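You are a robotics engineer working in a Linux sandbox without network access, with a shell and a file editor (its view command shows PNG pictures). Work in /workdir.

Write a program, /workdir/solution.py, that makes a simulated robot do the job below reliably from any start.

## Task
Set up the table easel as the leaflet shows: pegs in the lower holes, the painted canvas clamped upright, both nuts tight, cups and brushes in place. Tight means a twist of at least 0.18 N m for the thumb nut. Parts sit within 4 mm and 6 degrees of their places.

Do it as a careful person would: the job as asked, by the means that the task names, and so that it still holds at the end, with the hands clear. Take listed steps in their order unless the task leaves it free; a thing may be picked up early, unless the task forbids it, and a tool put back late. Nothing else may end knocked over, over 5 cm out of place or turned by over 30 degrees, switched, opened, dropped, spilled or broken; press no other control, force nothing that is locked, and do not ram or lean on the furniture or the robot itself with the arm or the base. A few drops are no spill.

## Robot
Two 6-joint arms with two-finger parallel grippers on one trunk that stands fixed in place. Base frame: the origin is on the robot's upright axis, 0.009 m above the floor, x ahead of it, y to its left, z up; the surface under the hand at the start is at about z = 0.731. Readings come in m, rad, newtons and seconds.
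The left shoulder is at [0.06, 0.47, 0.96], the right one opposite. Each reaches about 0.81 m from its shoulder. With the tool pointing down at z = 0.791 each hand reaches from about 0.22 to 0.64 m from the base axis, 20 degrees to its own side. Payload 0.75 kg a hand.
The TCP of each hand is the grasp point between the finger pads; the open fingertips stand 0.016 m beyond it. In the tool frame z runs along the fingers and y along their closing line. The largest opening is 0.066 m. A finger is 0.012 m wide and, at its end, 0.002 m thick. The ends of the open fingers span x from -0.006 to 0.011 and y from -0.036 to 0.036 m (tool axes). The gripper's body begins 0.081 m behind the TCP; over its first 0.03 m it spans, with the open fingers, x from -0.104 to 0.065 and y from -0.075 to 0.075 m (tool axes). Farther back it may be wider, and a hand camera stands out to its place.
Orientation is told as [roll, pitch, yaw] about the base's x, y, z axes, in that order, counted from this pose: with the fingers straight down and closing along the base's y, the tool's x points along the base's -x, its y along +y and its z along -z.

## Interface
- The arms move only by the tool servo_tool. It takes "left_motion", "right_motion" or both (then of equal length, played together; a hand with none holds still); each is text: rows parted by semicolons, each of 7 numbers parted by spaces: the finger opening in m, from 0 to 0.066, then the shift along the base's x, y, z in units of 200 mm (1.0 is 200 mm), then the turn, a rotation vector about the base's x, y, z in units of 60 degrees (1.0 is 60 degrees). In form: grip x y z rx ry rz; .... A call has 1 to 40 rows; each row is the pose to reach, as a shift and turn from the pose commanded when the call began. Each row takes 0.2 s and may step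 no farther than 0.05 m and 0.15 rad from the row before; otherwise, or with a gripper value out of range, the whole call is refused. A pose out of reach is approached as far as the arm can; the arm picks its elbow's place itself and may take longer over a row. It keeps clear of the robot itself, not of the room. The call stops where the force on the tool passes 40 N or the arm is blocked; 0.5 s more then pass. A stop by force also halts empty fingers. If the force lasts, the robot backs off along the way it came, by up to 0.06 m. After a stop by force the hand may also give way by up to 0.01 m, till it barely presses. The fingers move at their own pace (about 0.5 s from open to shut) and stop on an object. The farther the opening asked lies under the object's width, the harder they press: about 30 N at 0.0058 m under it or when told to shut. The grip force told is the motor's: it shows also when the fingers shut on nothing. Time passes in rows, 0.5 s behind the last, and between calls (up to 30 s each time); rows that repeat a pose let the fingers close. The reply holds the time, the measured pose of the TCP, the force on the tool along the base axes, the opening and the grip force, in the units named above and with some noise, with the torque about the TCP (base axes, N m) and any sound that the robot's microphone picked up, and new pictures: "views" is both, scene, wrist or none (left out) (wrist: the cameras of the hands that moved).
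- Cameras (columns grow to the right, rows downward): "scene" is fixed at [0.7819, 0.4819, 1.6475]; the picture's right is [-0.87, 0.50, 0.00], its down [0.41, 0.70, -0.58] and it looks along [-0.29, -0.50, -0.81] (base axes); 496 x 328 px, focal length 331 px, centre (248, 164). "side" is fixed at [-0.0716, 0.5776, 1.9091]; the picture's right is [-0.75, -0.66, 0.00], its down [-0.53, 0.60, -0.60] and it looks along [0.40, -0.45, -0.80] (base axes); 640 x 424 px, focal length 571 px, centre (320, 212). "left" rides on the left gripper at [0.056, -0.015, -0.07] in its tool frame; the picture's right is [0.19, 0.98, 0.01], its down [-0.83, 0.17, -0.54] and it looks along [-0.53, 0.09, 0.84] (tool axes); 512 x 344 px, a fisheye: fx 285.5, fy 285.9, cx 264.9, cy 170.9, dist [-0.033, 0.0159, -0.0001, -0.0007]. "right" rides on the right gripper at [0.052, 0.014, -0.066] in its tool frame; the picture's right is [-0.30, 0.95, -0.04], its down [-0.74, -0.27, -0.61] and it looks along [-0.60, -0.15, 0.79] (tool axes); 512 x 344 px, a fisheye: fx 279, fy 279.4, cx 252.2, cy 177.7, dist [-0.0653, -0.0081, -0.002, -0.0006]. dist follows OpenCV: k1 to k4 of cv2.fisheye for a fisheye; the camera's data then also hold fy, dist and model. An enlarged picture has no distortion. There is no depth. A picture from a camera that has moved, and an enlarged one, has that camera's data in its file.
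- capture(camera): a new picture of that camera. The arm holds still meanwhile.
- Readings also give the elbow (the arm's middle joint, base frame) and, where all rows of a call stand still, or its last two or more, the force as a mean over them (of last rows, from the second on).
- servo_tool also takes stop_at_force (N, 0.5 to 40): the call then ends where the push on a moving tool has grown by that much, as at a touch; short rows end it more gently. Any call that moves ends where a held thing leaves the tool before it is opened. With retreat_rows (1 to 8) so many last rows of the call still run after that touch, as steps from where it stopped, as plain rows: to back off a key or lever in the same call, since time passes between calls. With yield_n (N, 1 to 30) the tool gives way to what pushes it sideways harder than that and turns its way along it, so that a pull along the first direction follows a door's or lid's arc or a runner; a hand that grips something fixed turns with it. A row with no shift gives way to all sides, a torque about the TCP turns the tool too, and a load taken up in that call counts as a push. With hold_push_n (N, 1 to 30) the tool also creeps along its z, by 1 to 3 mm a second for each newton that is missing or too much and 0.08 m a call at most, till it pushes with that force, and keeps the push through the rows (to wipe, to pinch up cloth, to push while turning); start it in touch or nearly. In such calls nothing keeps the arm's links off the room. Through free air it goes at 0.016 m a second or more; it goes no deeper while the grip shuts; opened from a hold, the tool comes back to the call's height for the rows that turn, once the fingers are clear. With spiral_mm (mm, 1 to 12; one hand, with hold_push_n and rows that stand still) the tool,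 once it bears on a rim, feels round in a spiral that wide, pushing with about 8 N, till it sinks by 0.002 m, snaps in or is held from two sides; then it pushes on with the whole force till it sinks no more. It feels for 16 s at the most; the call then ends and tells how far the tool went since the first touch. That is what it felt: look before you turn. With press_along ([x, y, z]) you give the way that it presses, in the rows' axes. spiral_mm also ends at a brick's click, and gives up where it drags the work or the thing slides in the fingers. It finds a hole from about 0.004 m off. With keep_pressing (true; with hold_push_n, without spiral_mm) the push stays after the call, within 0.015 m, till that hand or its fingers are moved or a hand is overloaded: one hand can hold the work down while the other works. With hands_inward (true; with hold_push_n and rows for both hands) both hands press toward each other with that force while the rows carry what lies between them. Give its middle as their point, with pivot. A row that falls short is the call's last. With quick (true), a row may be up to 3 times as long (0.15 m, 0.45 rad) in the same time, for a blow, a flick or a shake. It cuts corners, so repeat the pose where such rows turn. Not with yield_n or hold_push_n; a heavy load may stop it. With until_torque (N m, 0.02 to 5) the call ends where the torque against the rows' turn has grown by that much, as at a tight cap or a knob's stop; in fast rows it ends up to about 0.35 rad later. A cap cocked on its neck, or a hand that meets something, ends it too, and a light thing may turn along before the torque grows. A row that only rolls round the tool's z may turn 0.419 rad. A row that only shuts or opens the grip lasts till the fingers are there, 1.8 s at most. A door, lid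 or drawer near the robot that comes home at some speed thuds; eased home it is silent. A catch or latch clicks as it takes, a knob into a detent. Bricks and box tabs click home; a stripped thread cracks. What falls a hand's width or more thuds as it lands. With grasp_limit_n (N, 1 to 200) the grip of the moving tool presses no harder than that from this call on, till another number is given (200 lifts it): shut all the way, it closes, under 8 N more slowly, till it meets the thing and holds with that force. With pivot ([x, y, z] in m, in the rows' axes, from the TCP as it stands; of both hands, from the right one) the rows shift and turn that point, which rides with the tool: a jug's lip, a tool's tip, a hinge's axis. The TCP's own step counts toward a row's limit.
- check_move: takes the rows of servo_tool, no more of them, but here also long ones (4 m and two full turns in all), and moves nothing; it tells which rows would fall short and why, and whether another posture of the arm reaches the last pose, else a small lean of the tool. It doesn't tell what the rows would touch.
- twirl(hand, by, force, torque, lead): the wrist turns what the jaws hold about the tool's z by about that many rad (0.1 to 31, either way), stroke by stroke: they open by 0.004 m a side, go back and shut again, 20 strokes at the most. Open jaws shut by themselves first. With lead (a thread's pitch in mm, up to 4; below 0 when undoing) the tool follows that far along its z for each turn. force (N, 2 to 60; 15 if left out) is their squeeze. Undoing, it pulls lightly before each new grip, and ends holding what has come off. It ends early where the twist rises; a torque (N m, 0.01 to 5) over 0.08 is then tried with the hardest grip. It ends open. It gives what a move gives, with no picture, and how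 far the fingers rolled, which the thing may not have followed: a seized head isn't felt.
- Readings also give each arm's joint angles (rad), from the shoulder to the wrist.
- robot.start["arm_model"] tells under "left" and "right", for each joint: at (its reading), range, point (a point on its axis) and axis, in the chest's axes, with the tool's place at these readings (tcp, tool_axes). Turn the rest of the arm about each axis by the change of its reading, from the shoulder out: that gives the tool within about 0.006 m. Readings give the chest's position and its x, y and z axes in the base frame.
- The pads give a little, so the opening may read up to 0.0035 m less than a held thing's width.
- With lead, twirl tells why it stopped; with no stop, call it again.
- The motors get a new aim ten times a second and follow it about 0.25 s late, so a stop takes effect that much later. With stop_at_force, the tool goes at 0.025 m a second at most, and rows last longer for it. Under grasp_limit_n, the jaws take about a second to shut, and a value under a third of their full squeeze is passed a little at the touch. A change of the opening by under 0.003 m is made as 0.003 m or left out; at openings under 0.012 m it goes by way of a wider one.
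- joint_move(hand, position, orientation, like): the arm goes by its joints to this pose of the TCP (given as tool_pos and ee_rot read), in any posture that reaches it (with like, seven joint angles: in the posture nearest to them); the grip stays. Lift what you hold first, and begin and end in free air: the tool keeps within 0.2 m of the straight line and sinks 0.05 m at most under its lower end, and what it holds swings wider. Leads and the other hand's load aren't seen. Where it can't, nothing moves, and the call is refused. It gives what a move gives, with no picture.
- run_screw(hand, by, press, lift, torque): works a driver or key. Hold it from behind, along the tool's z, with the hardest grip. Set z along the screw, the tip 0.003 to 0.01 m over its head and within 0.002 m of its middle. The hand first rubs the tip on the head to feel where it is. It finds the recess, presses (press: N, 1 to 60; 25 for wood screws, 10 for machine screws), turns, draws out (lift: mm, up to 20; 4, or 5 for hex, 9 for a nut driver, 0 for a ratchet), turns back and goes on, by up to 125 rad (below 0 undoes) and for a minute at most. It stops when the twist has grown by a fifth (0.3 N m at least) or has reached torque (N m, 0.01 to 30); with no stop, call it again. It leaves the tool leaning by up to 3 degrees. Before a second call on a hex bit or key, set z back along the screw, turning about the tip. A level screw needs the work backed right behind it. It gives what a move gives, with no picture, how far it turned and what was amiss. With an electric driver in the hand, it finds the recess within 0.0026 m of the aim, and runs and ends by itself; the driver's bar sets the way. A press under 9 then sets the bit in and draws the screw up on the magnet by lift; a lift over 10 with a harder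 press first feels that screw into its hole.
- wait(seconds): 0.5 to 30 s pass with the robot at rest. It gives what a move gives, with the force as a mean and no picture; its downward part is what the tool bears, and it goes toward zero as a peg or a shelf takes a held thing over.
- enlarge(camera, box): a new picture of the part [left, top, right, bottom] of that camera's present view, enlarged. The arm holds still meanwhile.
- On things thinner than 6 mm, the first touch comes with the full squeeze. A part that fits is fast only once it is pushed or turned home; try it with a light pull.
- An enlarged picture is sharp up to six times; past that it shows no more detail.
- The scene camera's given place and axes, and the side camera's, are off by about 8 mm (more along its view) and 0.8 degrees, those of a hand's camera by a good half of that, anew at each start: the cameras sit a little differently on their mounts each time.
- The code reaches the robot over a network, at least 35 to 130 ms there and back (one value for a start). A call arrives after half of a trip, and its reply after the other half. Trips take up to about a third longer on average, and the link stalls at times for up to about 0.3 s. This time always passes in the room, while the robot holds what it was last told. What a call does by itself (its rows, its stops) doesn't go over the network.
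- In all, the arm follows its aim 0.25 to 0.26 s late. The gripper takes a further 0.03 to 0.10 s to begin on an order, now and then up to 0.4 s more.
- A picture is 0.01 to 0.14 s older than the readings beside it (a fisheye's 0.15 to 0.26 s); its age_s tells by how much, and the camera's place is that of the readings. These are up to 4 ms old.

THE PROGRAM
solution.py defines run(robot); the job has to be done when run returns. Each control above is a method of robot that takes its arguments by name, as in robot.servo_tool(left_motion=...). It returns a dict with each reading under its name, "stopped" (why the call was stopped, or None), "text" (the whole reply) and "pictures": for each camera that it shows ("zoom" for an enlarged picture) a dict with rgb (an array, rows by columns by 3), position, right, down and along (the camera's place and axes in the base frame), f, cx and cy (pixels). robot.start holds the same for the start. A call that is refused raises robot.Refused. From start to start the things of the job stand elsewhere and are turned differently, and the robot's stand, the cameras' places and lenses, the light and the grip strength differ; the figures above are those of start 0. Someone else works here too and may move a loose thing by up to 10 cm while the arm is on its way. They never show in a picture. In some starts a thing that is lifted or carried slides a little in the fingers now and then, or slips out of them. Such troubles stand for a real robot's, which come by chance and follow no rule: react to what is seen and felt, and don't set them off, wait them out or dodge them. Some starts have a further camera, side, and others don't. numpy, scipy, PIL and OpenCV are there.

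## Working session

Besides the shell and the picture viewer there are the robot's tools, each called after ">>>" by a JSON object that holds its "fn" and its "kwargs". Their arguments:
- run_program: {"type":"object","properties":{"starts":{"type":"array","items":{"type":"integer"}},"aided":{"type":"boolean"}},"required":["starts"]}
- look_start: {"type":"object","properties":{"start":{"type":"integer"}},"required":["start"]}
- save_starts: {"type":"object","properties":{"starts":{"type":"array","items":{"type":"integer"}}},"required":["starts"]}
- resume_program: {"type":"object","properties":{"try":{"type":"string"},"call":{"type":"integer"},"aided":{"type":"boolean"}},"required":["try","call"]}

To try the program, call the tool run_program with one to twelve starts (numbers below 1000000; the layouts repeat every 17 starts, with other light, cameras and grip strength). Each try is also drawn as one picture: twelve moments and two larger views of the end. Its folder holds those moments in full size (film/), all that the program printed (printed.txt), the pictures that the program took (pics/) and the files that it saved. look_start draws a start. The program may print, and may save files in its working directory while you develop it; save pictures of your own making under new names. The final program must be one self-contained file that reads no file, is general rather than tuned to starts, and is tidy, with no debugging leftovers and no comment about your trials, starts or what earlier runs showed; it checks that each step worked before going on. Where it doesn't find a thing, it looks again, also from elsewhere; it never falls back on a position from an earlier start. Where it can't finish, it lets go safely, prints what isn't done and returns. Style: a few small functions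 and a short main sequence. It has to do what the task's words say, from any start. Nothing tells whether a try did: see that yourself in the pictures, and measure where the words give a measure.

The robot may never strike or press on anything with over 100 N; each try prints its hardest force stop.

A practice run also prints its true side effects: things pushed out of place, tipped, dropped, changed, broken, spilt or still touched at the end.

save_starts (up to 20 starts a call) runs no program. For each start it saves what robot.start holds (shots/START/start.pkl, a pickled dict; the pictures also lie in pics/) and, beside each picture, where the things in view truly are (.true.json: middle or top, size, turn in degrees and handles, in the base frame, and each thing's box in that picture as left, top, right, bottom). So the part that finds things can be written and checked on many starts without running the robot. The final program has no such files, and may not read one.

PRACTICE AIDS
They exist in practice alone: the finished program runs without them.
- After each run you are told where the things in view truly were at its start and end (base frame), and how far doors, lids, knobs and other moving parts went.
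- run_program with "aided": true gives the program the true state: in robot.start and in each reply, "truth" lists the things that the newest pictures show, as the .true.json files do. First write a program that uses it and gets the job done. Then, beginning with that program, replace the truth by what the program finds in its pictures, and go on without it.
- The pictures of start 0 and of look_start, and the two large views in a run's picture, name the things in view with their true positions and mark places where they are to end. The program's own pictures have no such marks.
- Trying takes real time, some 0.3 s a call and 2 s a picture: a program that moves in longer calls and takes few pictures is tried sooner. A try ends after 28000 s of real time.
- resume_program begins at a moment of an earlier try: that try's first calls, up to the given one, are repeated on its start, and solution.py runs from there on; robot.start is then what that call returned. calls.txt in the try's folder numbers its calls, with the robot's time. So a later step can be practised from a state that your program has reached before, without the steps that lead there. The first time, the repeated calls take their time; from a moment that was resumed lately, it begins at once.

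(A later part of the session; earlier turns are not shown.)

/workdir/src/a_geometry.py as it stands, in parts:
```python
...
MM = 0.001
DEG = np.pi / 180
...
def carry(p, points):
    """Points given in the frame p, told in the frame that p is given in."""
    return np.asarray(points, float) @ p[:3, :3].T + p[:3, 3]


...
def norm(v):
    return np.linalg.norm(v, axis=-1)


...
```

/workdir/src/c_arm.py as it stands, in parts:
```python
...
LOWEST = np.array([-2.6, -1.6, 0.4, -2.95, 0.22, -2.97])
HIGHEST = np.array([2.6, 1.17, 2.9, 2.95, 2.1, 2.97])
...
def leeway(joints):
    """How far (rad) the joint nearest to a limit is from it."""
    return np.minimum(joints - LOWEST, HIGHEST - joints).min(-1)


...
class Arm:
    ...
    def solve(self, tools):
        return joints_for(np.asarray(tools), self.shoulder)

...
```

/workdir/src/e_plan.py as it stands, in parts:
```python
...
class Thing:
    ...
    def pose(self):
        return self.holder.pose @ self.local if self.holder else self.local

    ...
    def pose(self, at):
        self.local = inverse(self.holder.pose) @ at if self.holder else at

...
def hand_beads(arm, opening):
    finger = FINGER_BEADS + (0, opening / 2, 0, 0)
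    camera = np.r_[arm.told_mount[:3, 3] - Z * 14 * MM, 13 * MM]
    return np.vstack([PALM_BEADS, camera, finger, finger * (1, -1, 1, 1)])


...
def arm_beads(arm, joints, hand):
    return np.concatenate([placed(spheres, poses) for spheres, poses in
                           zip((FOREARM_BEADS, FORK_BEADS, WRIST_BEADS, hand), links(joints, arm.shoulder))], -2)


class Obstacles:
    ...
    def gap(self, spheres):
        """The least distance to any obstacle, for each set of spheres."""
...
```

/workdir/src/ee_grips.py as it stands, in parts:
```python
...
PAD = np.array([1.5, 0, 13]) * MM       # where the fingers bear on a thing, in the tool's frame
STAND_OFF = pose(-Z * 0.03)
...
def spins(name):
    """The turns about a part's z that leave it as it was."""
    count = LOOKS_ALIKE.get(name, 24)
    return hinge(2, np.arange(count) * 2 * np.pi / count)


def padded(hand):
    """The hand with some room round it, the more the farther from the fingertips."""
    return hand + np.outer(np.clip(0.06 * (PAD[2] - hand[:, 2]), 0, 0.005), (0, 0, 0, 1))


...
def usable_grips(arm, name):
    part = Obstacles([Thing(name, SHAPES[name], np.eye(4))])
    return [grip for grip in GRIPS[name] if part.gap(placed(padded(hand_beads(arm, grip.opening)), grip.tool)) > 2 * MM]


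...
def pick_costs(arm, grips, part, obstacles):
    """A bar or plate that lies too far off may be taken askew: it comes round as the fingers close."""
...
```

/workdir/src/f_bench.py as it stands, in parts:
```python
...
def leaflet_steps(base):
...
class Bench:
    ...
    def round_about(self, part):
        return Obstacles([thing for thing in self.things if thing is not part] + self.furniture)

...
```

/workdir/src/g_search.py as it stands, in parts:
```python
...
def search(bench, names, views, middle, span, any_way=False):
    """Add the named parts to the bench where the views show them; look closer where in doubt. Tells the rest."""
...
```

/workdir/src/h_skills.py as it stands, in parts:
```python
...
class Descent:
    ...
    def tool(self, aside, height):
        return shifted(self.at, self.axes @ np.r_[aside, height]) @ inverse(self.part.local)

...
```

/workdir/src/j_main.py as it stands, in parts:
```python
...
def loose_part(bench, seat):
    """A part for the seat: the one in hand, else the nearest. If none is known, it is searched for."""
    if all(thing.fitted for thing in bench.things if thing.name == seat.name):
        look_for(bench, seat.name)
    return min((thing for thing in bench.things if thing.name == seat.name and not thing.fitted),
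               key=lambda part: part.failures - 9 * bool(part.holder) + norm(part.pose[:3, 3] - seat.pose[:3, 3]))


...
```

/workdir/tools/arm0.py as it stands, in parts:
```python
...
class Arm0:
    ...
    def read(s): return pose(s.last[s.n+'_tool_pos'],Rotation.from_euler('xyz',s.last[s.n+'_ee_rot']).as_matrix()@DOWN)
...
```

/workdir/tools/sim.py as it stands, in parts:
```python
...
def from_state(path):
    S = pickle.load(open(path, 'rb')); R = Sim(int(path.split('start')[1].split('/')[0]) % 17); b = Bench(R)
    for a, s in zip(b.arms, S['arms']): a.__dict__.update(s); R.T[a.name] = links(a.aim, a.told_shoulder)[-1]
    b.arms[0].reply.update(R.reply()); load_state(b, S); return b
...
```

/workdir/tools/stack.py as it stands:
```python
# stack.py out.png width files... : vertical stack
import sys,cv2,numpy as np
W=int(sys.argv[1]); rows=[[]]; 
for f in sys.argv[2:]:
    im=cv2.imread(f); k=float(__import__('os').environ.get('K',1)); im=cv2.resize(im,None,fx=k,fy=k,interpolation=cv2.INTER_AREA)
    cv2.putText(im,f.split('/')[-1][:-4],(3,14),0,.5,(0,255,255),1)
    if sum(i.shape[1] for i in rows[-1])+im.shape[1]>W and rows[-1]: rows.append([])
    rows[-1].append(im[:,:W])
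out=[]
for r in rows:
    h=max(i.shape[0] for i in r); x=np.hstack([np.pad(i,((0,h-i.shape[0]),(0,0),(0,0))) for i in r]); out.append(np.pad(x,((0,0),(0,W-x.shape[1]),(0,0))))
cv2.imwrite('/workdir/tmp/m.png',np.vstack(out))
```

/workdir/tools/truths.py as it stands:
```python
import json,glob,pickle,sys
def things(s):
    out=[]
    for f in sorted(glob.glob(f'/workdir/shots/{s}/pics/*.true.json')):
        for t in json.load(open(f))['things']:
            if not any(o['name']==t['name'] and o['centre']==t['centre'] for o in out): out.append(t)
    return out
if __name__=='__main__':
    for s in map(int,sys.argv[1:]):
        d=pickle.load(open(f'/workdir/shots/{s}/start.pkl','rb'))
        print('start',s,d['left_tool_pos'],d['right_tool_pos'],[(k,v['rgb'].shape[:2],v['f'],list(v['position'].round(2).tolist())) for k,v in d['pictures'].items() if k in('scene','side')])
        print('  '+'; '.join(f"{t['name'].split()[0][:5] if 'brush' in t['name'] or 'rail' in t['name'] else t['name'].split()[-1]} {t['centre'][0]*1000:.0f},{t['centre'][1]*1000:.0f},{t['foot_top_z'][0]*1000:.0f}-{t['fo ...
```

View /workdir/tmp/m.png

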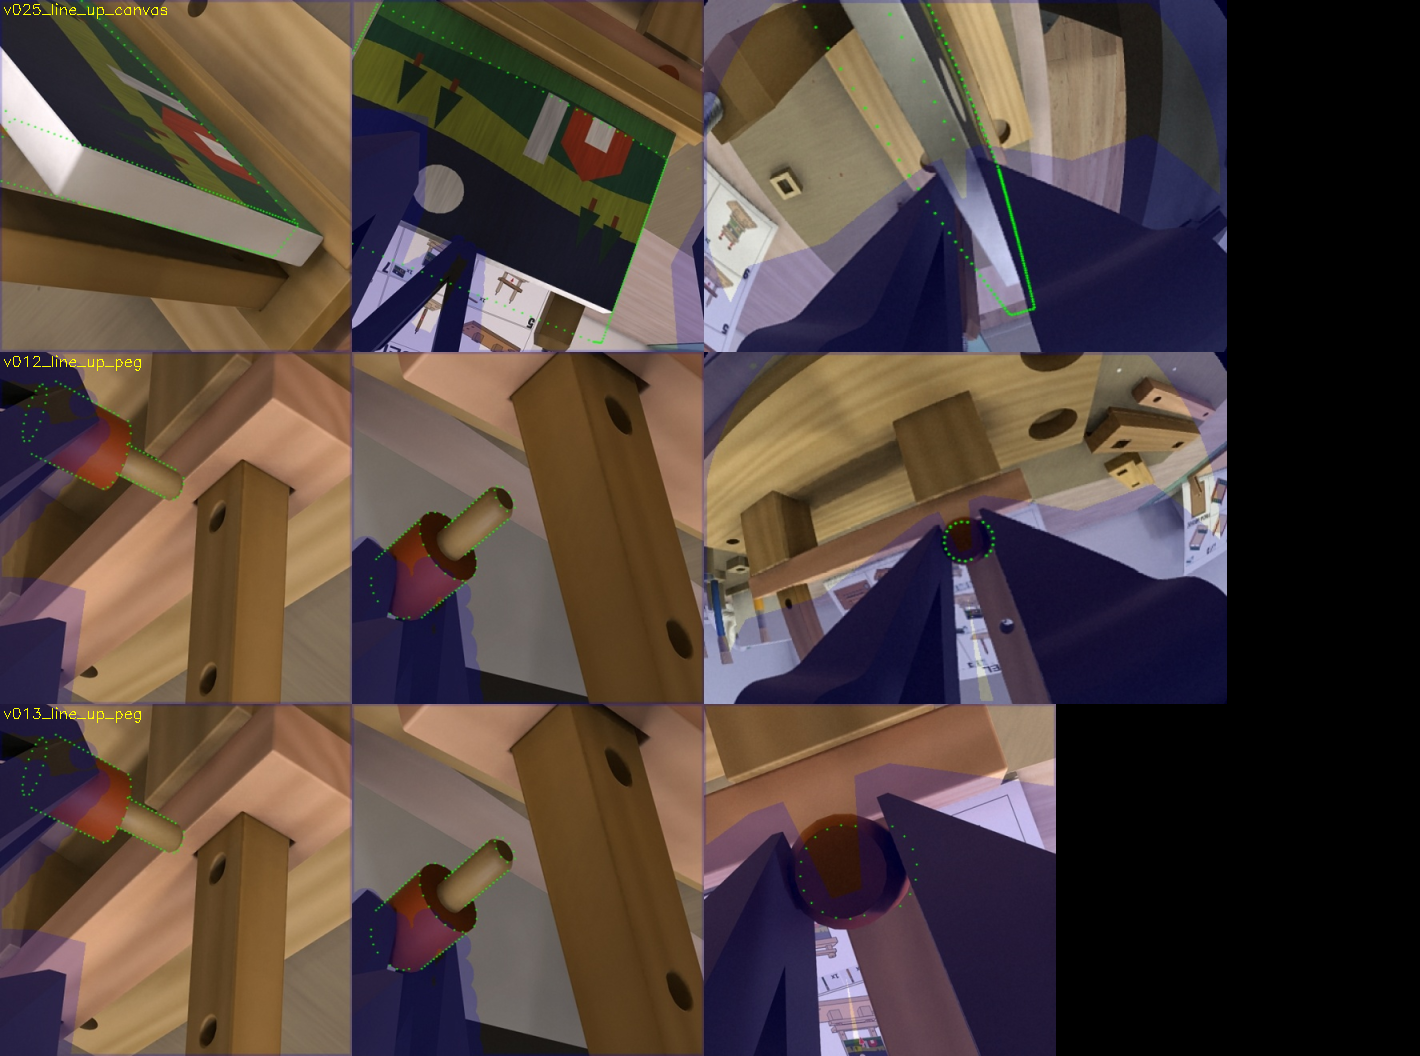

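```bash
cd /workdir && df -h . | tail -1; du -sh runs; cat tools/dev_common.py; sed -n '/STEP 3/,/TROUBLE/p' runs/044_start12/log.txt | cut -c1-170 | head -32; echo; sed -n '/STEP 4/,/not to be found/p' runs/044_start14/log.txt | cut -c1-170 | head -40
```

```text
/dev/vda        252G  4.2G   77G   6% /
2.6G	runs
import pickle, time
np.set_printoptions(precision=2, suppress=True, linewidth=190)
U6 = np.repeat([MM, DEG], 3)
LOG = open('log.txt', 'w')
def log(*a): print(*a, file=LOG, flush=True)
def pack(v):
    return dict(rgb=v.rgb, pose=v.pose, focus=v.focus, centre=v.centre, dist=v.dist, arm=v.arm.name, opening=v.opening, told=v.told_joints, mount=v.arm.mount, told_mount=v.arm.told_mount)
def arm_state(a): return dict(offsets=a.offsets, shoulder=a.shoulder, mount=a.mount, aim=a.aim, way=a.way, opening=a.opening, lagv=(a.lag.values, a.lag.doubt), sure=a.sure, casts=a.casts)
STEP 3 peg [324 t581 cpu99]
    9 locate peg moved [ 0.6  0.4 -1.   0.  -0.1 -0.5] sup 0.92 138
  plan [330 t590 cpu100] peg 2.91 right pad [ 2.  0. 29.] z [ 0.87  0.   -0.5 ] y [0. 1. 0.] seat
    9 take peg moved [-0.5 -0.4 -0.2 -0.  -0.   0. ] sup 0.9 74
    9 check_hold peg moved [-1.   1.1  0.7  2.   1.2  0. ] sup 0.79 39
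  plan [343 t609 cpu107] peg 5.14 right pad [ 2.  0. 28.] z [ 0.89  0.   -0.46] y [0. 1. 0.] ('stand', [-0.078, 0.056, 0.02])
    9 check_hold peg moved [-0.4  1.8  0.3  2.7  0.8 -0. ] sup 0.83 38
    sink [0. 0.] 0 [0.  0.6 3.5] -> [ 0.6  0.6 -0.2] [-0.  -0.2 -0.2] F [-2.  5.  9.] w 12.5 33.8 [351 t630 cpu108]
    9 locate peg moved [-1.  -0.2  0.1  0.   0.  -0.6] sup 0.85 109
  plan [360 t643 cpu109] peg 2.85 right pad [ 2.  0. 29.] z [ 0.87  0.   -0.5 ] y [0. 1. 0.] seat
    9 take peg moved [ 0.9 -0.1  0.3  0.  -0.   0. ] sup 0.9 75
    9 check_hold peg moved [ 0.4  0.7 -0.3  0.8  0.2  0. ] sup 0.84 42
  plan [371 t656 cpu115] peg 5.12 right pad [ 2.  1. 29.] z [ 0.86  0.   -0.51] y [0. 1. 0.] ('stand', [-0.078, 0.056, 0.02])
    9 check_hold peg moved [-0.3  0.9 -0.2  0.6  0.2 -0. ] sup 0.84 42
    sink [0. 0.] 0 [-0.2  0.   3.3] -> [ 0.7 -0.6  0.1] [ 0.2 -0.1 -0.4] F [-0.  4.  7.] w 12.5 33.1 [378 t668 cpu115]
    9 locate peg moved [ 0.1 -1.2 -0.1  0.   0.  -0.2] sup 0.81 112
  plan [387 t680 cpu117] peg 2.86 right pad [ 2.  0. 29.] z [ 0.87  0.   -0.5 ] y [0. 1. 0.] seat
    9 take peg moved [ 0.6  0.1  0.3  0.   0.  -0. ] sup 0.9 75
    9 check_hold peg moved [-0.3  1.5  0.6  1.3  0.4  0. ] sup 0.83 40
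  plan [398 t695 cpu124] peg 5.12 right pad [ 1.  0. 28.] z [ 0.85  0.   -0.52] y [-0.  1.  0.] ('stand', [-0.078, 0.056, 0.02])
    9 check_hold peg moved [-0.1  0.2  0.3  0.2  0.1  0. ] sup 0.83 40
    sink [0. 0.] 0 [-0.5 -0.8  3.1] -> [ 0.3 -1.5  0.1] [-0.3 -0.2 -0.2] F [-2.  4.  8.] w 12.5 32.3 [405 t707 cpu124]
    9 locate peg moved [ 1.  -0.6 -0.3 -0.   0.1 -0.2] sup 0.86 121
  plan [415 t722 cpu125] peg 2.87 right pad [ 2.  0. 29.] z [ 0.87  0.   -0.5 ] y [0. 1. 0.] seat
    9 take peg moved [ 0.6  0.1  0.5  0.  -0.   0. ] sup 0.9 76
    9 check_hold peg moved [ 0.   1.   0.2  0.9  0.3 -0. ] sup 0.84 43
  plan [426 t739 cpu132] peg 5.12 right pad [ 1.  0. 29.] z [ 0.86  0.   -0.51] y [0. 1. 0.] ('stand', [-0.078, 0.056, 0.02])
    9 check_hold peg moved [-0.2  0.5 -0.3  0.2  0.1  0. ] sup 0.84 43
    sink [0. 0.] 0 [-0.3  0.3  3.1] -> [-0.1  0.4 -0.2] [-0.   0.1 -0. ] F [-2.  3.  6.] w 12.5 32.6 [435 t753 cpu132]
    9 locate peg moved [-0.8 -1.4 -0.3  0.  -0.  -0.4] sup 0.89 101
  plan [445 t768 cpu133] peg 2.85 right pad [ 2.  0. 29.] z [ 0.87  0.   -0.5 ] y [0. 1. 0.] seat
    9 take peg moved [ 0.3 -0.1  0.5  0.   0.  -0. ] sup 0.9 75

STEP 4 peg [601 t946 cpu138]
    21 locate peg moved [-0.1 -0.2  0.2 -0.1  0.2 -0.8] sup 0.88 79
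  plan [607 t957 cpu139] peg 3.67 right pad [ 2.  0. 29.] z [ 0.87  0.   -0.5 ] y [0. 1. 0.] seat
    21 take peg moved [-0.3  0.1 -0.2  0.   0.   0. ] sup 0.91 81
    21 check_hold peg moved [-0.3 -0.4  0.  -0.4  0.  -0. ] sup 0.81 34
  plan [618 t974 cpu145] peg 5.18 right pad [ 2.  0. 29.] z [ 0.86  0.   -0.51] y [0. 1. 0.] ('stand', [-0.078, 0.056, 0.02])
    22 check_hold peg moved [ 0.2 -0.4 -0.2 -0.5 -0.7  0. ] sup 0.65 35
    sink [0. 0.] 0 [-0.9  0.6  2.5] -> [-0.1 -0.4  0.3] [-0.3  0.4  0.4] F [-3.  4.  8.] w 12.5 32.9 [625 t987 cpu145]
    22 locate peg moved [-0.6  1.   0.8 -0.   0.1  0.2] sup 0.88 73
  plan [635 t1001 cpu147] peg 2.93 right pad [ 2.  0. 29.] z [ 0.87  0.   -0.5 ] y [0. 1. 0.] seat
    22 take peg moved [ 0.1 -0.4 -0.4 -0.   0.   0. ] sup 0.9 74
    22 check_hold peg moved [ 0.3 -0.7  0.4 -0.9 -1.1  0. ] sup 0.79 34
  plan [646 t1016 cpu153] peg 5.17 right pad [ 2.  0. 29.] z [ 0.85  0.   -0.52] y [0. 1. 0.] ('stand', [-0.078, 0.056, 0.02])
    22 check_hold peg moved [ 0.2 -0.2 -0.  -0.1 -0.2  0. ] sup 0.76 33
    sink [0. 0.] 0 [-0.5  0.3  2.5] -> [-0.2 -0.7  0.1] [-0.1  0.3  0.3] F [-4.  4. 10.] w 12.5 33.3 [653 t1027 cpu153]
    22 locate peg moved [ 0.8  0.6  0.3 -0.1  0.1 -0.5] sup 0.85 58
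  plan [664 t1046 cpu155] peg 2.92 right pad [ 2.  0. 29.] z [ 0.87  0.   -0.5 ] y [0. 1. 0.] seat
    22 take peg moved [-0.6 -0.4  0.1 -0.  -0.   0. ] sup 0.9 74
    22 check_hold peg moved [-1.   0.9  0.7  1.8  2.3 -0. ] sup 0.74 33
  plan [675 t1065 cpu163] peg 5.21 right pad [ 2. -0. 28.] z [ 0.89 -0.   -0.46] y [-0.  1. -0.] ('stand', [-0.078, 0.056, 0.02])
    22 check_hold peg moved [-1.9  1.4  0.1  2.5  3.1  0. ] sup 0.7 35
    sink [0. 0.] 0 [-0.3  0.8  3.2] -> [-0.   0.4  0.1] [-0.1  0.3 -0.2] F [-4.  5.  9.] w 12.5 32.5 [682 t1077 cpu163]
    23 locate peg moved [ 1.5  0.3 -0.3  0.  -0.  -0. ] sup 0.12 47
    24 locate peg moved [10.1 -9.8 -2.4 -2.1 -1.3 16.6] sup 0.33 38
  TROUBLE [697 t1100 cpu166] ('the peg has gone',) ['_run_code', '<module>', 'run', 'install', 'fetch', 'locate']
  likeliest peg (False,) 0.59 [ 304. -162.  748.] 9 tilt 3
    25 search peg moved [-10.3  -6.4  -0.9   0.3  -2.3  15. ] sup 0.61 63
  likeliest peg (True,) 0.52 [ 308. -160.  787.] 0 tilt 179
    26 search peg moved [-5.1 -1.6 -1.   1.9 -1.2  1.5] sup 0.48 95
  likeliest peg (False,) 0.43 [ 311. -152.  750.] -23 tilt 2
    27 search peg moved [-4.8 -6.9  2.7  0.5  1.6 15.8] sup 0.52 18
  likeliest peg (True,) 0.56 [ 306. -158.  786.] 0 tilt 178
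    28 search peg moved [-0.  -0.4  0.2 -0.1 -0.1 -0.1] sup 0.48 49
  TROUBLE [817 t1323 cpu202] ('the peg is not to be found',) ['_run_code', '<module>', 'run', 'install', 'loose_part', 'look_for']
```

```bash
cd /workdir && cat > tmp/d5.py <<'EOF'
exec(open('/workdir/tools/sim.py').read())
for path,k in (('044_start12/state_s3.pkl',3),('044_start12/state_s3.pkl',4),('044_start14/state_s4.pkl',4)):
    b=from_state('/workdir/runs/'+path); seat=leaflet_steps(b.base)[k]; part=loose_part(b,seat); ob=b.round_about(part); print(path,k)
    for arm in b.arms:
        for g in usable_grips(arm,'peg'):
            sl=np.arctan2(g.tool[0,2],-g.tool[2,2])/DEG
            if not 45<sl<100: continue
            at=seat.pose@spins('peg')@g.tool; ser=np.stack([at@STAND_OFF,at]+[pose(seat.pose[:3,:3]@seat.hover*s)@at for s in (.5,1)],1)
            j=arm.solve(ser); sp=leeway(j); gap=ob.gap(arm_beads(arm,j,padded(hand_beads(arm,.022))))
            m=np.minimum(sp.min(1)/.03,gap.min(1)/MM); i=m.argmax()
            if m[i]>-.5 and carry(g.tool,PAD)[2]<.031: print('  ',arm.name,round(sl),(carry(g.tool,PAD)/MM).round(),g.tool[1,1].round(),'spin',i,'spare',sp[i].round(2),np.minimum(j[i]-LOWEST,HIGHEST-j[i]).min(0).argmin(),'gap',(gap[i]/MM).round(1),'pick',pick_costs(arm,[g],part,ob)[0].round(1))
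EOF
python tmp/d5.py | head -70
```

```text
044_start12/state_s3.pkl 3
   right 66 [ 2.  0. 26.] 1.0 spin 20 spare [0.35 0.33 0.27 0.21] 1 gap [13.9  0.3 10.6 25.4] pick [0.4]
   right 60 [ 2.  0. 26.] 1.0 spin 20 spare [0.23 0.23 0.16 0.07] 1 gap [17.3  0.4 10.8 25.5] pick [0.3]
   right 66 [ 2.  0. 29.] 1.0 spin 20 spare [0.34 0.32 0.26 0.19] 1 gap [16.9  0.7 13.5 28.3] pick [0.4]
   right 60 [ 2.  0. 29.] 1.0 spin 20 spare [0.21 0.22 0.14 0.04] 1 gap [20.3  1.3 13.7 28.4] pick [0.3]
044_start12/state_s3.pkl 4
   left 66 [ 2.  0. 26.] 1.0 spin 16 spare [0.55 0.49 0.47 0.45] 1 gap [13.9  0.3 10.6 25. ] pick [inf]
   left 60 [ 2.  0. 26.] 1.0 spin 16 spare [0.49 0.43 0.41 0.39] 1 gap [17.3  0.4 10.8 25.5] pick [inf]
   left 60 [ 2.  0. 26.] -1.0 spin 16 spare [0.32 0.31 0.31 0.31] 5 gap [17.3  0.4 10.8 25.5] pick [inf]
   left 54 [ 2.  0. 26.] 1.0 spin 17 spare [0.29 0.27 0.23 0.2 ] 1 gap [20.   2.4 12.3 26.3] pick [inf]
   left 54 [ 2.  0. 26.] -1.0 spin 16 spare [0.29 0.29 0.29 0.3 ] 5 gap [20.   0.2 11.  25.6] pick [inf]
   left 48 [ 1.  0. 26.] 1.0 spin 17 spare [0.2  0.19 0.15 0.1 ] 1 gap [22.6  2.4 12.8 26.6] pick [inf]
   left 48 [ 1.  0. 26.] -1.0 spin 17 spare [0.21 0.2  0.16 0.12] 1 gap [22.6  2.4 12.8 26.6] pick [inf]
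   left 66 [ 2.  0. 29.] 1.0 spin 16 spare [0.55 0.48 0.47 0.45] 1 gap [16.9  0.7 13.5 27.4] pick [inf]
   left 66 [ 2.  0. 29.] -1.0 spin 16 spare [0.36 0.35 0.35 0.35] 5 gap [14.7  0.7 13.5 28.3] pick [inf]
   left 60 [ 2.  0. 29.] 1.0 spin 16 spare [0.49 0.43 0.41 0.38] 1 gap [20.3  1.3 13.7 28.4] pick [inf]
   left 60 [ 2.  0. 29.] -1.0 spin 16 spare [0.32 0.31 0.31 0.31] 5 gap [20.3  1.3 13.7 28.4] pick [inf]
   left 54 [ 2.  0. 29.] 1.0 spin 17 spare [0.29 0.26 0.23 0.19] 1 gap [23.   4.3 15.  29.2] pick [inf]
   left 54 [ 2.  0. 29.] -1.0 spin 16 spare [0.29 0.29 0.29 0.3 ] 5 gap [23.   1.8 13.9 28.6] pick [inf]
   left 48 [ 1.  0. 29.] 1.0 spin 17 spare [0.19 0.18 0.14 0.09] 1 gap [25.6  4.3 15.4 29.5] pick [inf]
   left 48 [ 1.  0. 29.] -1.0 spin 17 spare [0.21 0.19 0.16 0.11] 1 gap [25.6  4.3 15.4 29.5] pick [inf]
044_start14/state_s4.pkl 4
   right 66 [ 2.  0. 26.] 1.0 spin 20 spare [0.35 0.32 0.27 0.21] 1 gap [13.9  0.3 10.6 20.9] pick [1.3]
   right 60 [ 2.  0. 26.] 1.0 spin 20 spare [0.23 0.22 0.15 0.06] 1 gap [17.3  0.4 10.8 18.5] pick [1.1]
   right 66 [ 2.  0. 29.] 1.0 spin 20 spare [0.34 0.31 0.26 0.19] 1 gap [16.9  0.7 13.5 22.6] pick [1.2]
   right 60 [ 2.  0. 29.] 1.0 spin 20 spare [0.22 0.21 0.14 0.03] 1 gap [20.3  1.3 13.7 17.3] pick [1.]
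```

```bash
cd /workdir && sed -n '/STEP 8/,/STEP 9/p' runs/044_start10/log.txt | cut -c1-150 | grep -v TROUBLE | head -18; echo; sed -n '/STEP 5/,/STEP 6/p' runs/044_start15/log.txt | cut -c1-150 | head -14; echo;  sed -n '/STEP 1 /,/STEP 2/p' runs/044_start14/log.txt | cut -c1-150 | tail -n +9 | head -32; K=0.55 python tools/stack.py 1420 runs/044_start14/v00[6-9]* runs/044_start14/v010*; ls runs/044_start16 runs/044_start16/pics | head -40 | tr '\n' ' '
```

```text
STEP 8 head rail [664 t1105 cpu145]
    29 locate head rail moved [ 0.3  0.  -0.4 -0.3  0.1  0. ] sup 0.95 293
  plan [670 t1115 cpu152] head rail inf left pad [-70.   0.  12.] z [0. 0. 1.] y [0. 1. 0.] 574
    29 locate head rail moved [-0.1 -0.  -0.2 -0.1  0.1  0. ] sup 0.96 271
  plan [676 t1132 cpu159] head rail inf left pad [-70.   0.  12.] z [0. 0. 1.] y [0. 1. 0.] 574
    29 locate head rail moved [ 0.2  0.2  0.   0.   0.1 -0. ] sup 0.96 270
  plan [682 t1149 cpu166] head rail inf left pad [-70.   0.  12.] z [0. 0. 1.] y [0. 1. 0.] 574
    29 locate head rail moved [-0.3 -0.2  0.3  0.2 -0.1 -0. ] sup 0.95 261
  plan [688 t1164 cpu172] head rail inf left pad [-70.   0.  12.] z [0. 0. 1.] y [0. 1. 0.] 574
    29 locate head rail moved [ 0.3  0.1  0.1 -0.3 -0.2  0. ] sup 0.95 246
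  plan [694 t1178 cpu179] head rail 4.56 left pad [70.  0.  7.] z [ 0.21  0.   -0.98] y [0. 1. 0.] 502
    29 take head rail moved [-0.1 -0.1 -0.6  0.   0.  -0. ] sup 0.89 68
    29 check_hold head rail moved [-0.1  0.6 -0.3  0.4  0.   0. ] sup 0.84 47
  plan [705 t1201 cpu185] head rail 3.27 left pad [71.  0.  7.] z [ 0.21  0.   -0.98] y [0. 1. 0.] 503
    29 inspect head rail moved [-1.4  0.4 -0.3  0.2 -0.2  0.1] sup 0.96 227
    29 take head rail moved [ 0.2 -0.5 -0.1  0.  -0.  -0. ] sup 0.93 135
    30 check_hold head rail moved [-0.   0.1 -0.3 -0.1 -0.1 -0.1] sup 0.6 65
  plan [728 t1246 cpu186] head rail 0.26 right pad [-0. -0.  9.] z [ 0.95 -0.   -0.31] y [-0. -1. -0.] seat

STEP 5 ledge [457 t800 cpu117]
    18 locate ledge moved [ 0.2  0.6 -0.8  0.1 -0.  -0. ] sup 0.95 592
  plan [464 t813 cpu122] ledge inf left pad [-78.   0.  12.] z [0. 0. 1.] y [0. 1. 0.] 533
  TROUBLE [464 t813 cpu122] ('no hand can get the ledge to its place',) ['_run_code', '<module>', 'run', 'install', 'fetch', 'make_room']
    18 locate ledge moved [-0.3  0.1  0.2  0.1 -0.2  0. ] sup 0.94 584
  plan [470 t824 cpu128] ledge 4.22 left pad [-30.   0.   6.] z [ 0.  0. -1.] y [ 0. -1.  0.] 576
    18 take ledge moved [ 0.8 -0.8  0.7 -0.  -0.   0. ] sup 0.96 170
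    18 check_hold ledge moved [-0.   1.5  0.1  0.1  0.  -0. ] sup 0.91 154
  plan [481 t844 cpu133] ledge 3.42 left pad [-32.   0.   6.] z [-0.  0. -1.] y [ 0. -1. -0.] 577
    18 inspect ledge moved [-2.4 -0.5  0.4  0.2 -0.1 -0.6] sup 0.88 259
    18 take ledge moved [-1.  -0.2 -0.9  0.  -0.  -0. ] sup 0.92 99
    18 check_hold ledge moved [ 0.2 -0.3 -0.1 -0.3 -0.4 -0.2] sup 0.88 60
  plan [505 t893 cpu135] ledge 0.31 right pad [56.  0.  9.] z [-0.87 -0.   -0.49] y [ 0. -1.  0.] seat
    18 find_base base moved [ 1.1 -0.1 -0.   0.   0.   0.3] sup 0.87 419

  plan [395 t641 cpu124] upright 4.14 right pad [  8.   0. 161.] z [ 0.99 -0.    0.11] y [ 0.  1. -0.] 69
    10 inspect upright moved [-1.6 -0.2 -1.3  0.3  0.3  0.9] sup 0.82 622
    10 take upright moved [ 0.7  0.1 -0.4 -0.   0.  -0. ] sup 0.92 129
    11 check_hold upright moved [ 0.5  1.3 -0.6  1.  -0.4 -0.2] sup 0.63 85
  plan [418 t684 cpu126] upright 0.41 left pad [-7.  0. 66.] z [-0.88 -0.   -0.48] y [ 0. -1. -0.] seat
    11 find_base base moved [ 0.   0.2  0.  -0.   0.  -0. ] sup 0.84 443
    12 line_up upright moved [-0.1  0.6  0.1  0.4  0.   0.1] sup 0.84 153
    register [0.1 0.4 0.3]~[0.3 0.4] [-0.1 -0.4 -0.5]~[0.3 0.6] [ 0.3  0.  -0.4]~[0.4 0.8]
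    13 line_up upright moved [ 0.3 -0.6  0.1 -0.   0.  -0. ] sup 0.83 125
    sink [0. 0.] 0 [ 1.3  0.7 35.3] -> [-1.9  0.4  6.5] [0.2 0.6 0.2] F [8. 3. 9.] w 12.9 32.7 [458 t734 cpu128]
    sink [0. 0.] 10 [-1.9  0.4  6.5] -> [-1.9 -0.   6.3] [0.2 0.4 0.4] F [ 4.  2. 19.] w 12.9 32.6 [459 t735 cpu128]
    sink [0. 0.] 22 [-1.9 -0.   6.3] -> [-0.5 -0.3  0.9] [-0.1 -0.4  0.9] F [ 2.  1. 28.] w 12.9 33.4 [462 t738 cpu128]
    register [-0.5 -0.2  0.3]~[0.3 0.4] [-0.4 -0.  -0.2]~[0.3 0.4]
    14 misplacement upright moved [-0.7 -0.1  0.7 -0.2 -0.3  1.8] sup 0.76 642
  MISPLACED upright [-0.   0.5  0.8] tilt 0.3
STATE s2 call 471 time 752.0
STEP 2 cross rail [471 t752 cpu128]
runs/044_start16: calls.txt film film.png log.txt pics printed.txt solution.py state_end.pkl  runs/044_start16/pics: 000_left.json 000_left.png 000_right.json 000_right.png 000_scene.json 000_scene.png 000_side.json 000_side.png 007_left.json 007_left.png 010_left.json 010_left.png 014_left.json 014_left.png 019_right.json 019_right.png 022_right.json 022_right.png 026_right.json 026_right.png 031_zoom.json 031_zoom.png 035_zoom.json 035_zoom.png 039_zoom.json 039_zoom.png 044_zoom.json 044_zoom.png 049_zoom.json 
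```

View /workdir/tmp/m.png

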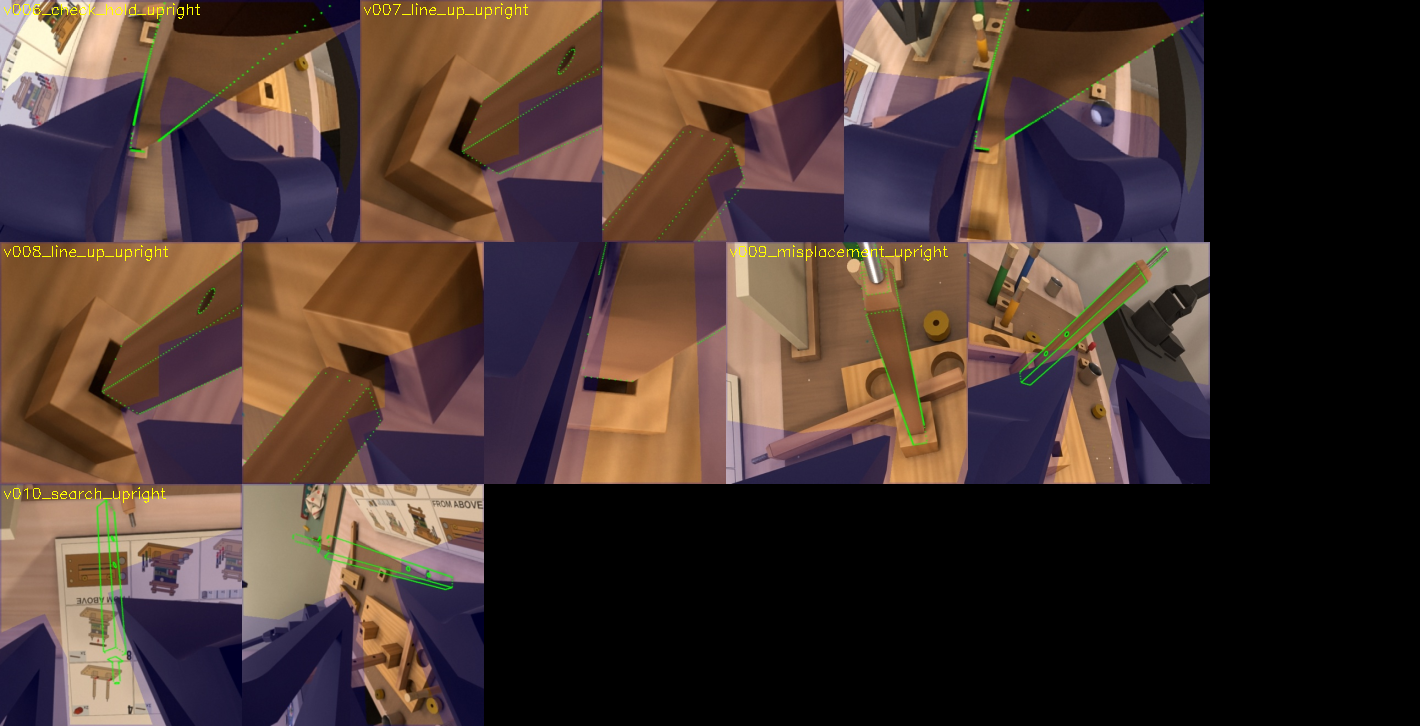

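```bash
cd /workdir && sed -n '/STEP 0 /,/TROUBLE/p' runs/044_start14/log.txt | cut -c1-150 | head -22; K=0.7 python tools/stack.py 1420 runs/044_start14/v00[12]*; grep -h " take " runs/044_*/log.txt | awk '{print}' | python -c "
import sys,re,numpy as np
for l in sys.stdin:
    v=np.array(re.search(r'\[(.*)\]',l).group(1).split(),float)
    if np.linalg.norm(v[:3])>2.2 or float(l.split()[-2])<.66: print(l.strip())"
```

```text
STEP 0 upright [121 t255 cpu81]
    0 locate upright moved [ 0.5 -0.9 -0.5 -0.2  0.  -1.2] sup 0.86 612
  plan [127 t271 cpu82] upright 1.05 right pad [ 0. -6. 65.] z [ 0.   -0.74 -0.67] y [-1. -0. -0.] seat
    0 take upright moved [ 0.6 -0.4  0.1  0.   0.  -0. ] sup 0.8 229
    0 check_hold upright moved [-0.1  0.2  0.4 -0.  -0.4 -0. ] sup 0.75 87
  plan [139 t291 cpu82] upright 0.24 right pad [-0. -6. 64.] z [ 0.   -0.74 -0.67] y [-1. -0. -0.] seat
    0 find_base base moved [-0.1 -0.4 -0.  -0.   0.  -0.1] sup 0.97 714
    1 line_up upright moved [-0.3 -0.  -2.1 -0.1  0.5 -0. ] sup 0.76 270
    register [ 0.1 -0.3 -0.1]~[0.3 0.4] [-0.3  0.5 -0.3]~[0.3 0.4] [-0.2 -0.2 -0.1]~[0.6 0.6]
    2 line_up upright moved [-0.5 -0.4  0.1  0.   0.   0. ] sup 0.93 233
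    sink [0. 0.] 0 [-0.3  0.  35.9] -> [ 1.2 -4.6 35.3] [-1.1  0.   0.2] F [-3.  4. 12.] w 16.8 33.0 [172 t337 cpu84]
    sink [1.4 0. ] 0 [ 1.3  0.2 37.6] -> [ 3.1 -3.4 35.3] [-1.   0.1  0.3] F [-4.  4.  9.] w 16.8 33.3 [180 t344 cpu84]
    sink [-1.4  0. ] 0 [-1.5  0.4 37.8] -> [-0.5 -2.7 33.3] [-0.6 -0.4 -0.2] F [-1.  0.  4.] w 16.8 33.4 [186 t349 cpu84]
    sink [-0.7  1.2] 0 [-0.4  1.5 36.3] -> [ 0.9 -2.8 34.7] [-1.  -0.1  0.3] F [-3.  2.  8.] w 16.8 32.7 [192 t354 cpu84]
    sink [ 0.7 -1.2] 0 [ 0.6 -0.8 36.9] -> [ 1.  -4.3 34.2] [-0.8  0.1  0.1] F [-3.  3.  7.] w 16.8 33.3 [196 t358 cpu84]
    sink [-0.7 -1.2] 0 [-0.6 -1.  37.1] -> [ 0.4 -3.1 34.1] [-0.4 -0.1  0.2] F [-2.  2.  5.] w 16.8 32.5 [200 t362 cpu84]
    sink [0.7 1.2] 0 [ 0.7  1.  37.9] -> [ 1.2 -1.6 33.9] [-0.4  0.   0.2] F [-3.  1.  7.] w 16.8 33.2 [206 t367 cpu84]
    sink [2.1 1.2] 0 [ 1.8  1.6 36.6] -> [ 2.4 -1.8 34.1] [-0.7  0.3  0.2] F [-3.  2.  7.] w 16.8 32.9 [210 t370 cpu84]
    sink [0.  2.4] 0 [-0.6  2.6 37.1] -> [ 0.4 -0.2 33.7] [-0.6  0.2  0.3] F [-3.  3.  5.] w 16.8 33.2 [216 t376 cpu84]
    sink [-2.1  1.2] 0 [-1.7  1.5 36.5] -> [-1.2 -1.8 32.9] [-0.8  0.   0.2] F [-3.  2.  6.] w 16.8 32.8 [220 t379 cpu84]
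    sink [-2.1 -1.2] 0 [-2.6 -1.  35.5] -> [-1.6 -6.2 31.2] [-0.9  0.1  0.1] F [-1. -1. 10.] w 16.8 33.3 [225 t384 cpu84]
    sink [-0.  -2.4] 0 [-0.1 -2.1 33.6] -> [ 0.7 -8.  29.2] [-0.9  0.1  0.1] F [-1. -2.  9.] w 16.8 32.6 [230 t388 cpu84]
0 take upright moved [ 2.5  0.8  2.1  0.1 -0.1  0.4] sup 0.83 291
22 take canvas moved [ 0.6  3.2 -0.8  0.2  0.1 -0. ] sup 0.82 102
3 take upright moved [ 3.3 -0.5  2.2 -0.   0.3  0. ] sup 0.85 290
16 take peg moved [ 0.2 -0.2 -2.6  0.   0.1 -0.1] sup 0.7 19
0 take upright moved [ 3.5  0.9 -1.1  0.1  0.1 -0.1] sup 0.85 301
14 take peg moved [ 1.3 -2.8 -3.8  0.1  0.3  0.2] sup 0.71 20
21 take canvas moved [-0.5  0.1  4.7 -0.3  0.1 -0.4] sup 0.87 106
22 take canvas moved [ 4.7 -6.2  0.1  0.1  0.  -0.3] sup 0.64 127
5 take upright moved [-1.1 -2.5  1.6  0.   0.1  0.2] sup 0.93 268
23 take canvas moved [ 2.8 -1.6 -4.2  0.1  0.2  0.1] sup 0.8 194
29 take head rail moved [ 0.8  2.3 -0.9 -0.2 -0.  -0.3] sup 0.76 29
56 take green brush moved [ 0.4  1.1  0.9  0.4  0.2 -0. ] sup 0.59 19
0 take upright moved [ 1.8 -4.1  8.3  0.   0.1 -0.1] sup 0.84 305
```

View /workdir/tmp/m.png

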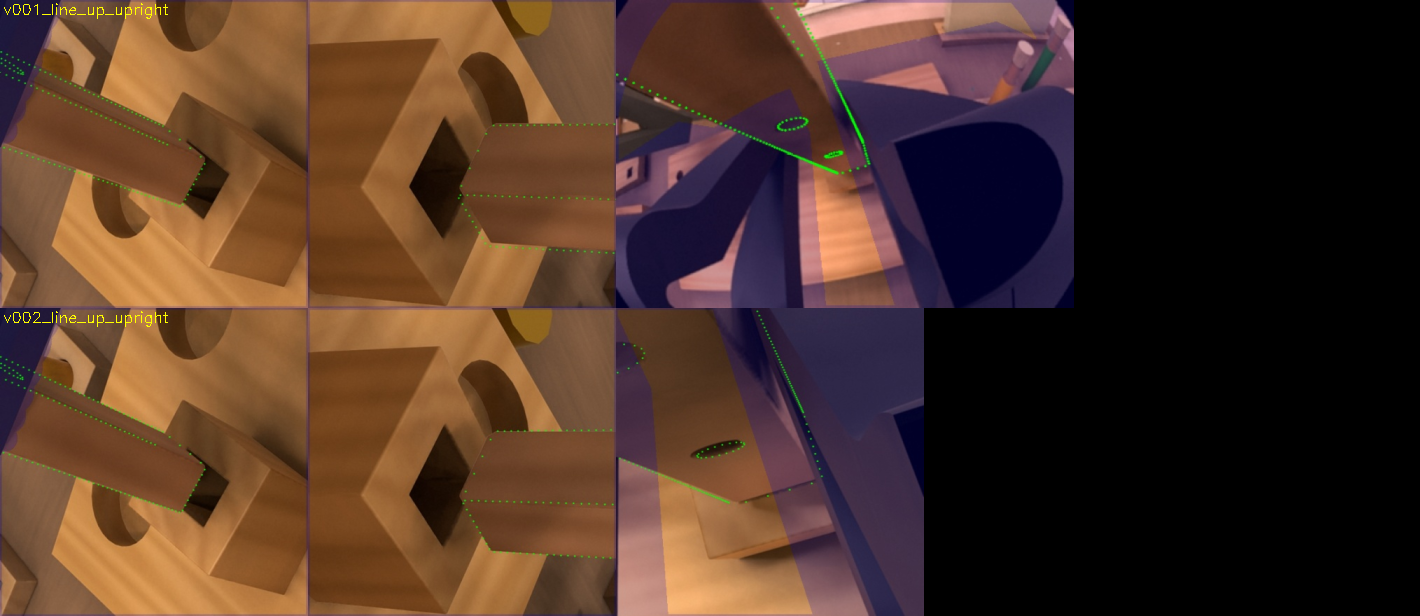

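```bash
cd /workdir && cat tools/sinks.py; python tools/sinks.py 044 | cut -c1-250; python tools/sinks.py 043 | cut -c1-250
```

```text
import sys,glob,re
for d in sorted(glob.glob(f'/workdir/runs/{sys.argv[1]}_*')):
    out=[];cur=None
    for l in open(d+'/log.txt'):
        if l.startswith('STEP'): out.append('|'+l.split()[1]+':')
        m=re.match(r'\s+sink \[(.*?)\] (\d+) \[(.*?)\] -> \[(.*?)\]',l)
        if m: out.append(('' if m[2]=='0' else 'f')+f"{float(m[4].split()[2]):.0f}")
        if 'MISPLACED' in l and len(sys.argv)>2: out.append('('+','.join(f'{float(x):.0f}' for x in re.search(r'\[(.*?)\]',l)[1].split())+')')
    print(d.split('_')[-1],' '.join(out).replace(': ',':').replace(' |','|').replace('-0','0').replace(' (','(')[:900])
start10 |0:-1|1:33 -1|2:0|3:0|4:0|5:-1|6:0|7:1|8:0|9:-1|10:-2|11:1 -1|12:0 -2|13:0|14:0|15:0
start11 |0:0|1:23 f23 f-2|2:0|3:16 15 16 16 14 14 15 15 15 15 15 14 14 0|4:0|5:147 f-4|6:14 14 14 14 14 13 14 14 14 19 19 3 7
start12 |0:-1|1:-1|2:0|3:0 0 0 0 0 0 0 0 0 0 0 0 0 0 0 0 0 0 0 0 -1 0 0 0 0 0 0
start13 |0:-1|1:-1|2:0|3:0|4:15 0|5:-1|6:-4|7:-1|8:0|9:-2|10:0 5 5 5 0|11:0 -1|12:0 -1|13:0|14:0|15:13 0
start14 |0:35 35 33 35 34 34 34 34 34 33 31 29 -3 33 8 f0|1:6 f6 f1|2:1|3:0|4:0 0 0
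start15 |0:-1|1:8 f-2|2:0|3:-1|4:-1|5:-1|6:2|7:0|8:0|9:-1 4 4 4 4 4 4 4 4 4 4 4 4 5 5 5 0|10:-2|11:-1|12:0 -2|13:0|14:0|15:0
start16 
start9 |0:44 43 41 40 38 -2 1|1:
start0 |0:-1|1:2|2:0|3:0|4:15 -1|5:-1|6:0|7:1|8:3 f2|9:-1|10:-1 0|11:0|12:0 8 f-3|13:-1|14:0|15:0
start1 |0:15 f-2|1:34 f34 f24 25 f25 f24 24 f24 f24 24 f24 f22 21 f22 f20 19 f20 f-2
start2 |0:34 36 13 f0|1:0|2:180 f179 2|3:0|4:0 0|5:0|6:0 0|7:0|8:1|9:0 0|10:5 5 5 0|11:0 -1|12:1 0|13:13 13 6 f-8|14:0|15:13 0
start3 |0:27 f27 f-2|1:22 f0|2:-1|3:0|4:0|5:-1|6:0
start4 |0:34 36 1|1:6 f5 f-10 27 f-7 12 f-5|2:0|3:0|4:15 15 15 -1|5:-1|6:1
start5 |0:0|1:34 1|2:1|3:15 16 15 0|4:-1 0|5:-1|6:1|7:0|8:0|9:0
start6 |0:2|1:-1|2:0|3:0|4:1 15 0|5:-1|6:0|7:-1|8:1|9:-1|10:-1|11:-1|12:0|13:0|14:0|15:0
start7 |0:-1|1:16 f-6 35 35 36 36 36 36 1|2:1|3:0|4:0 15 0|5:
```

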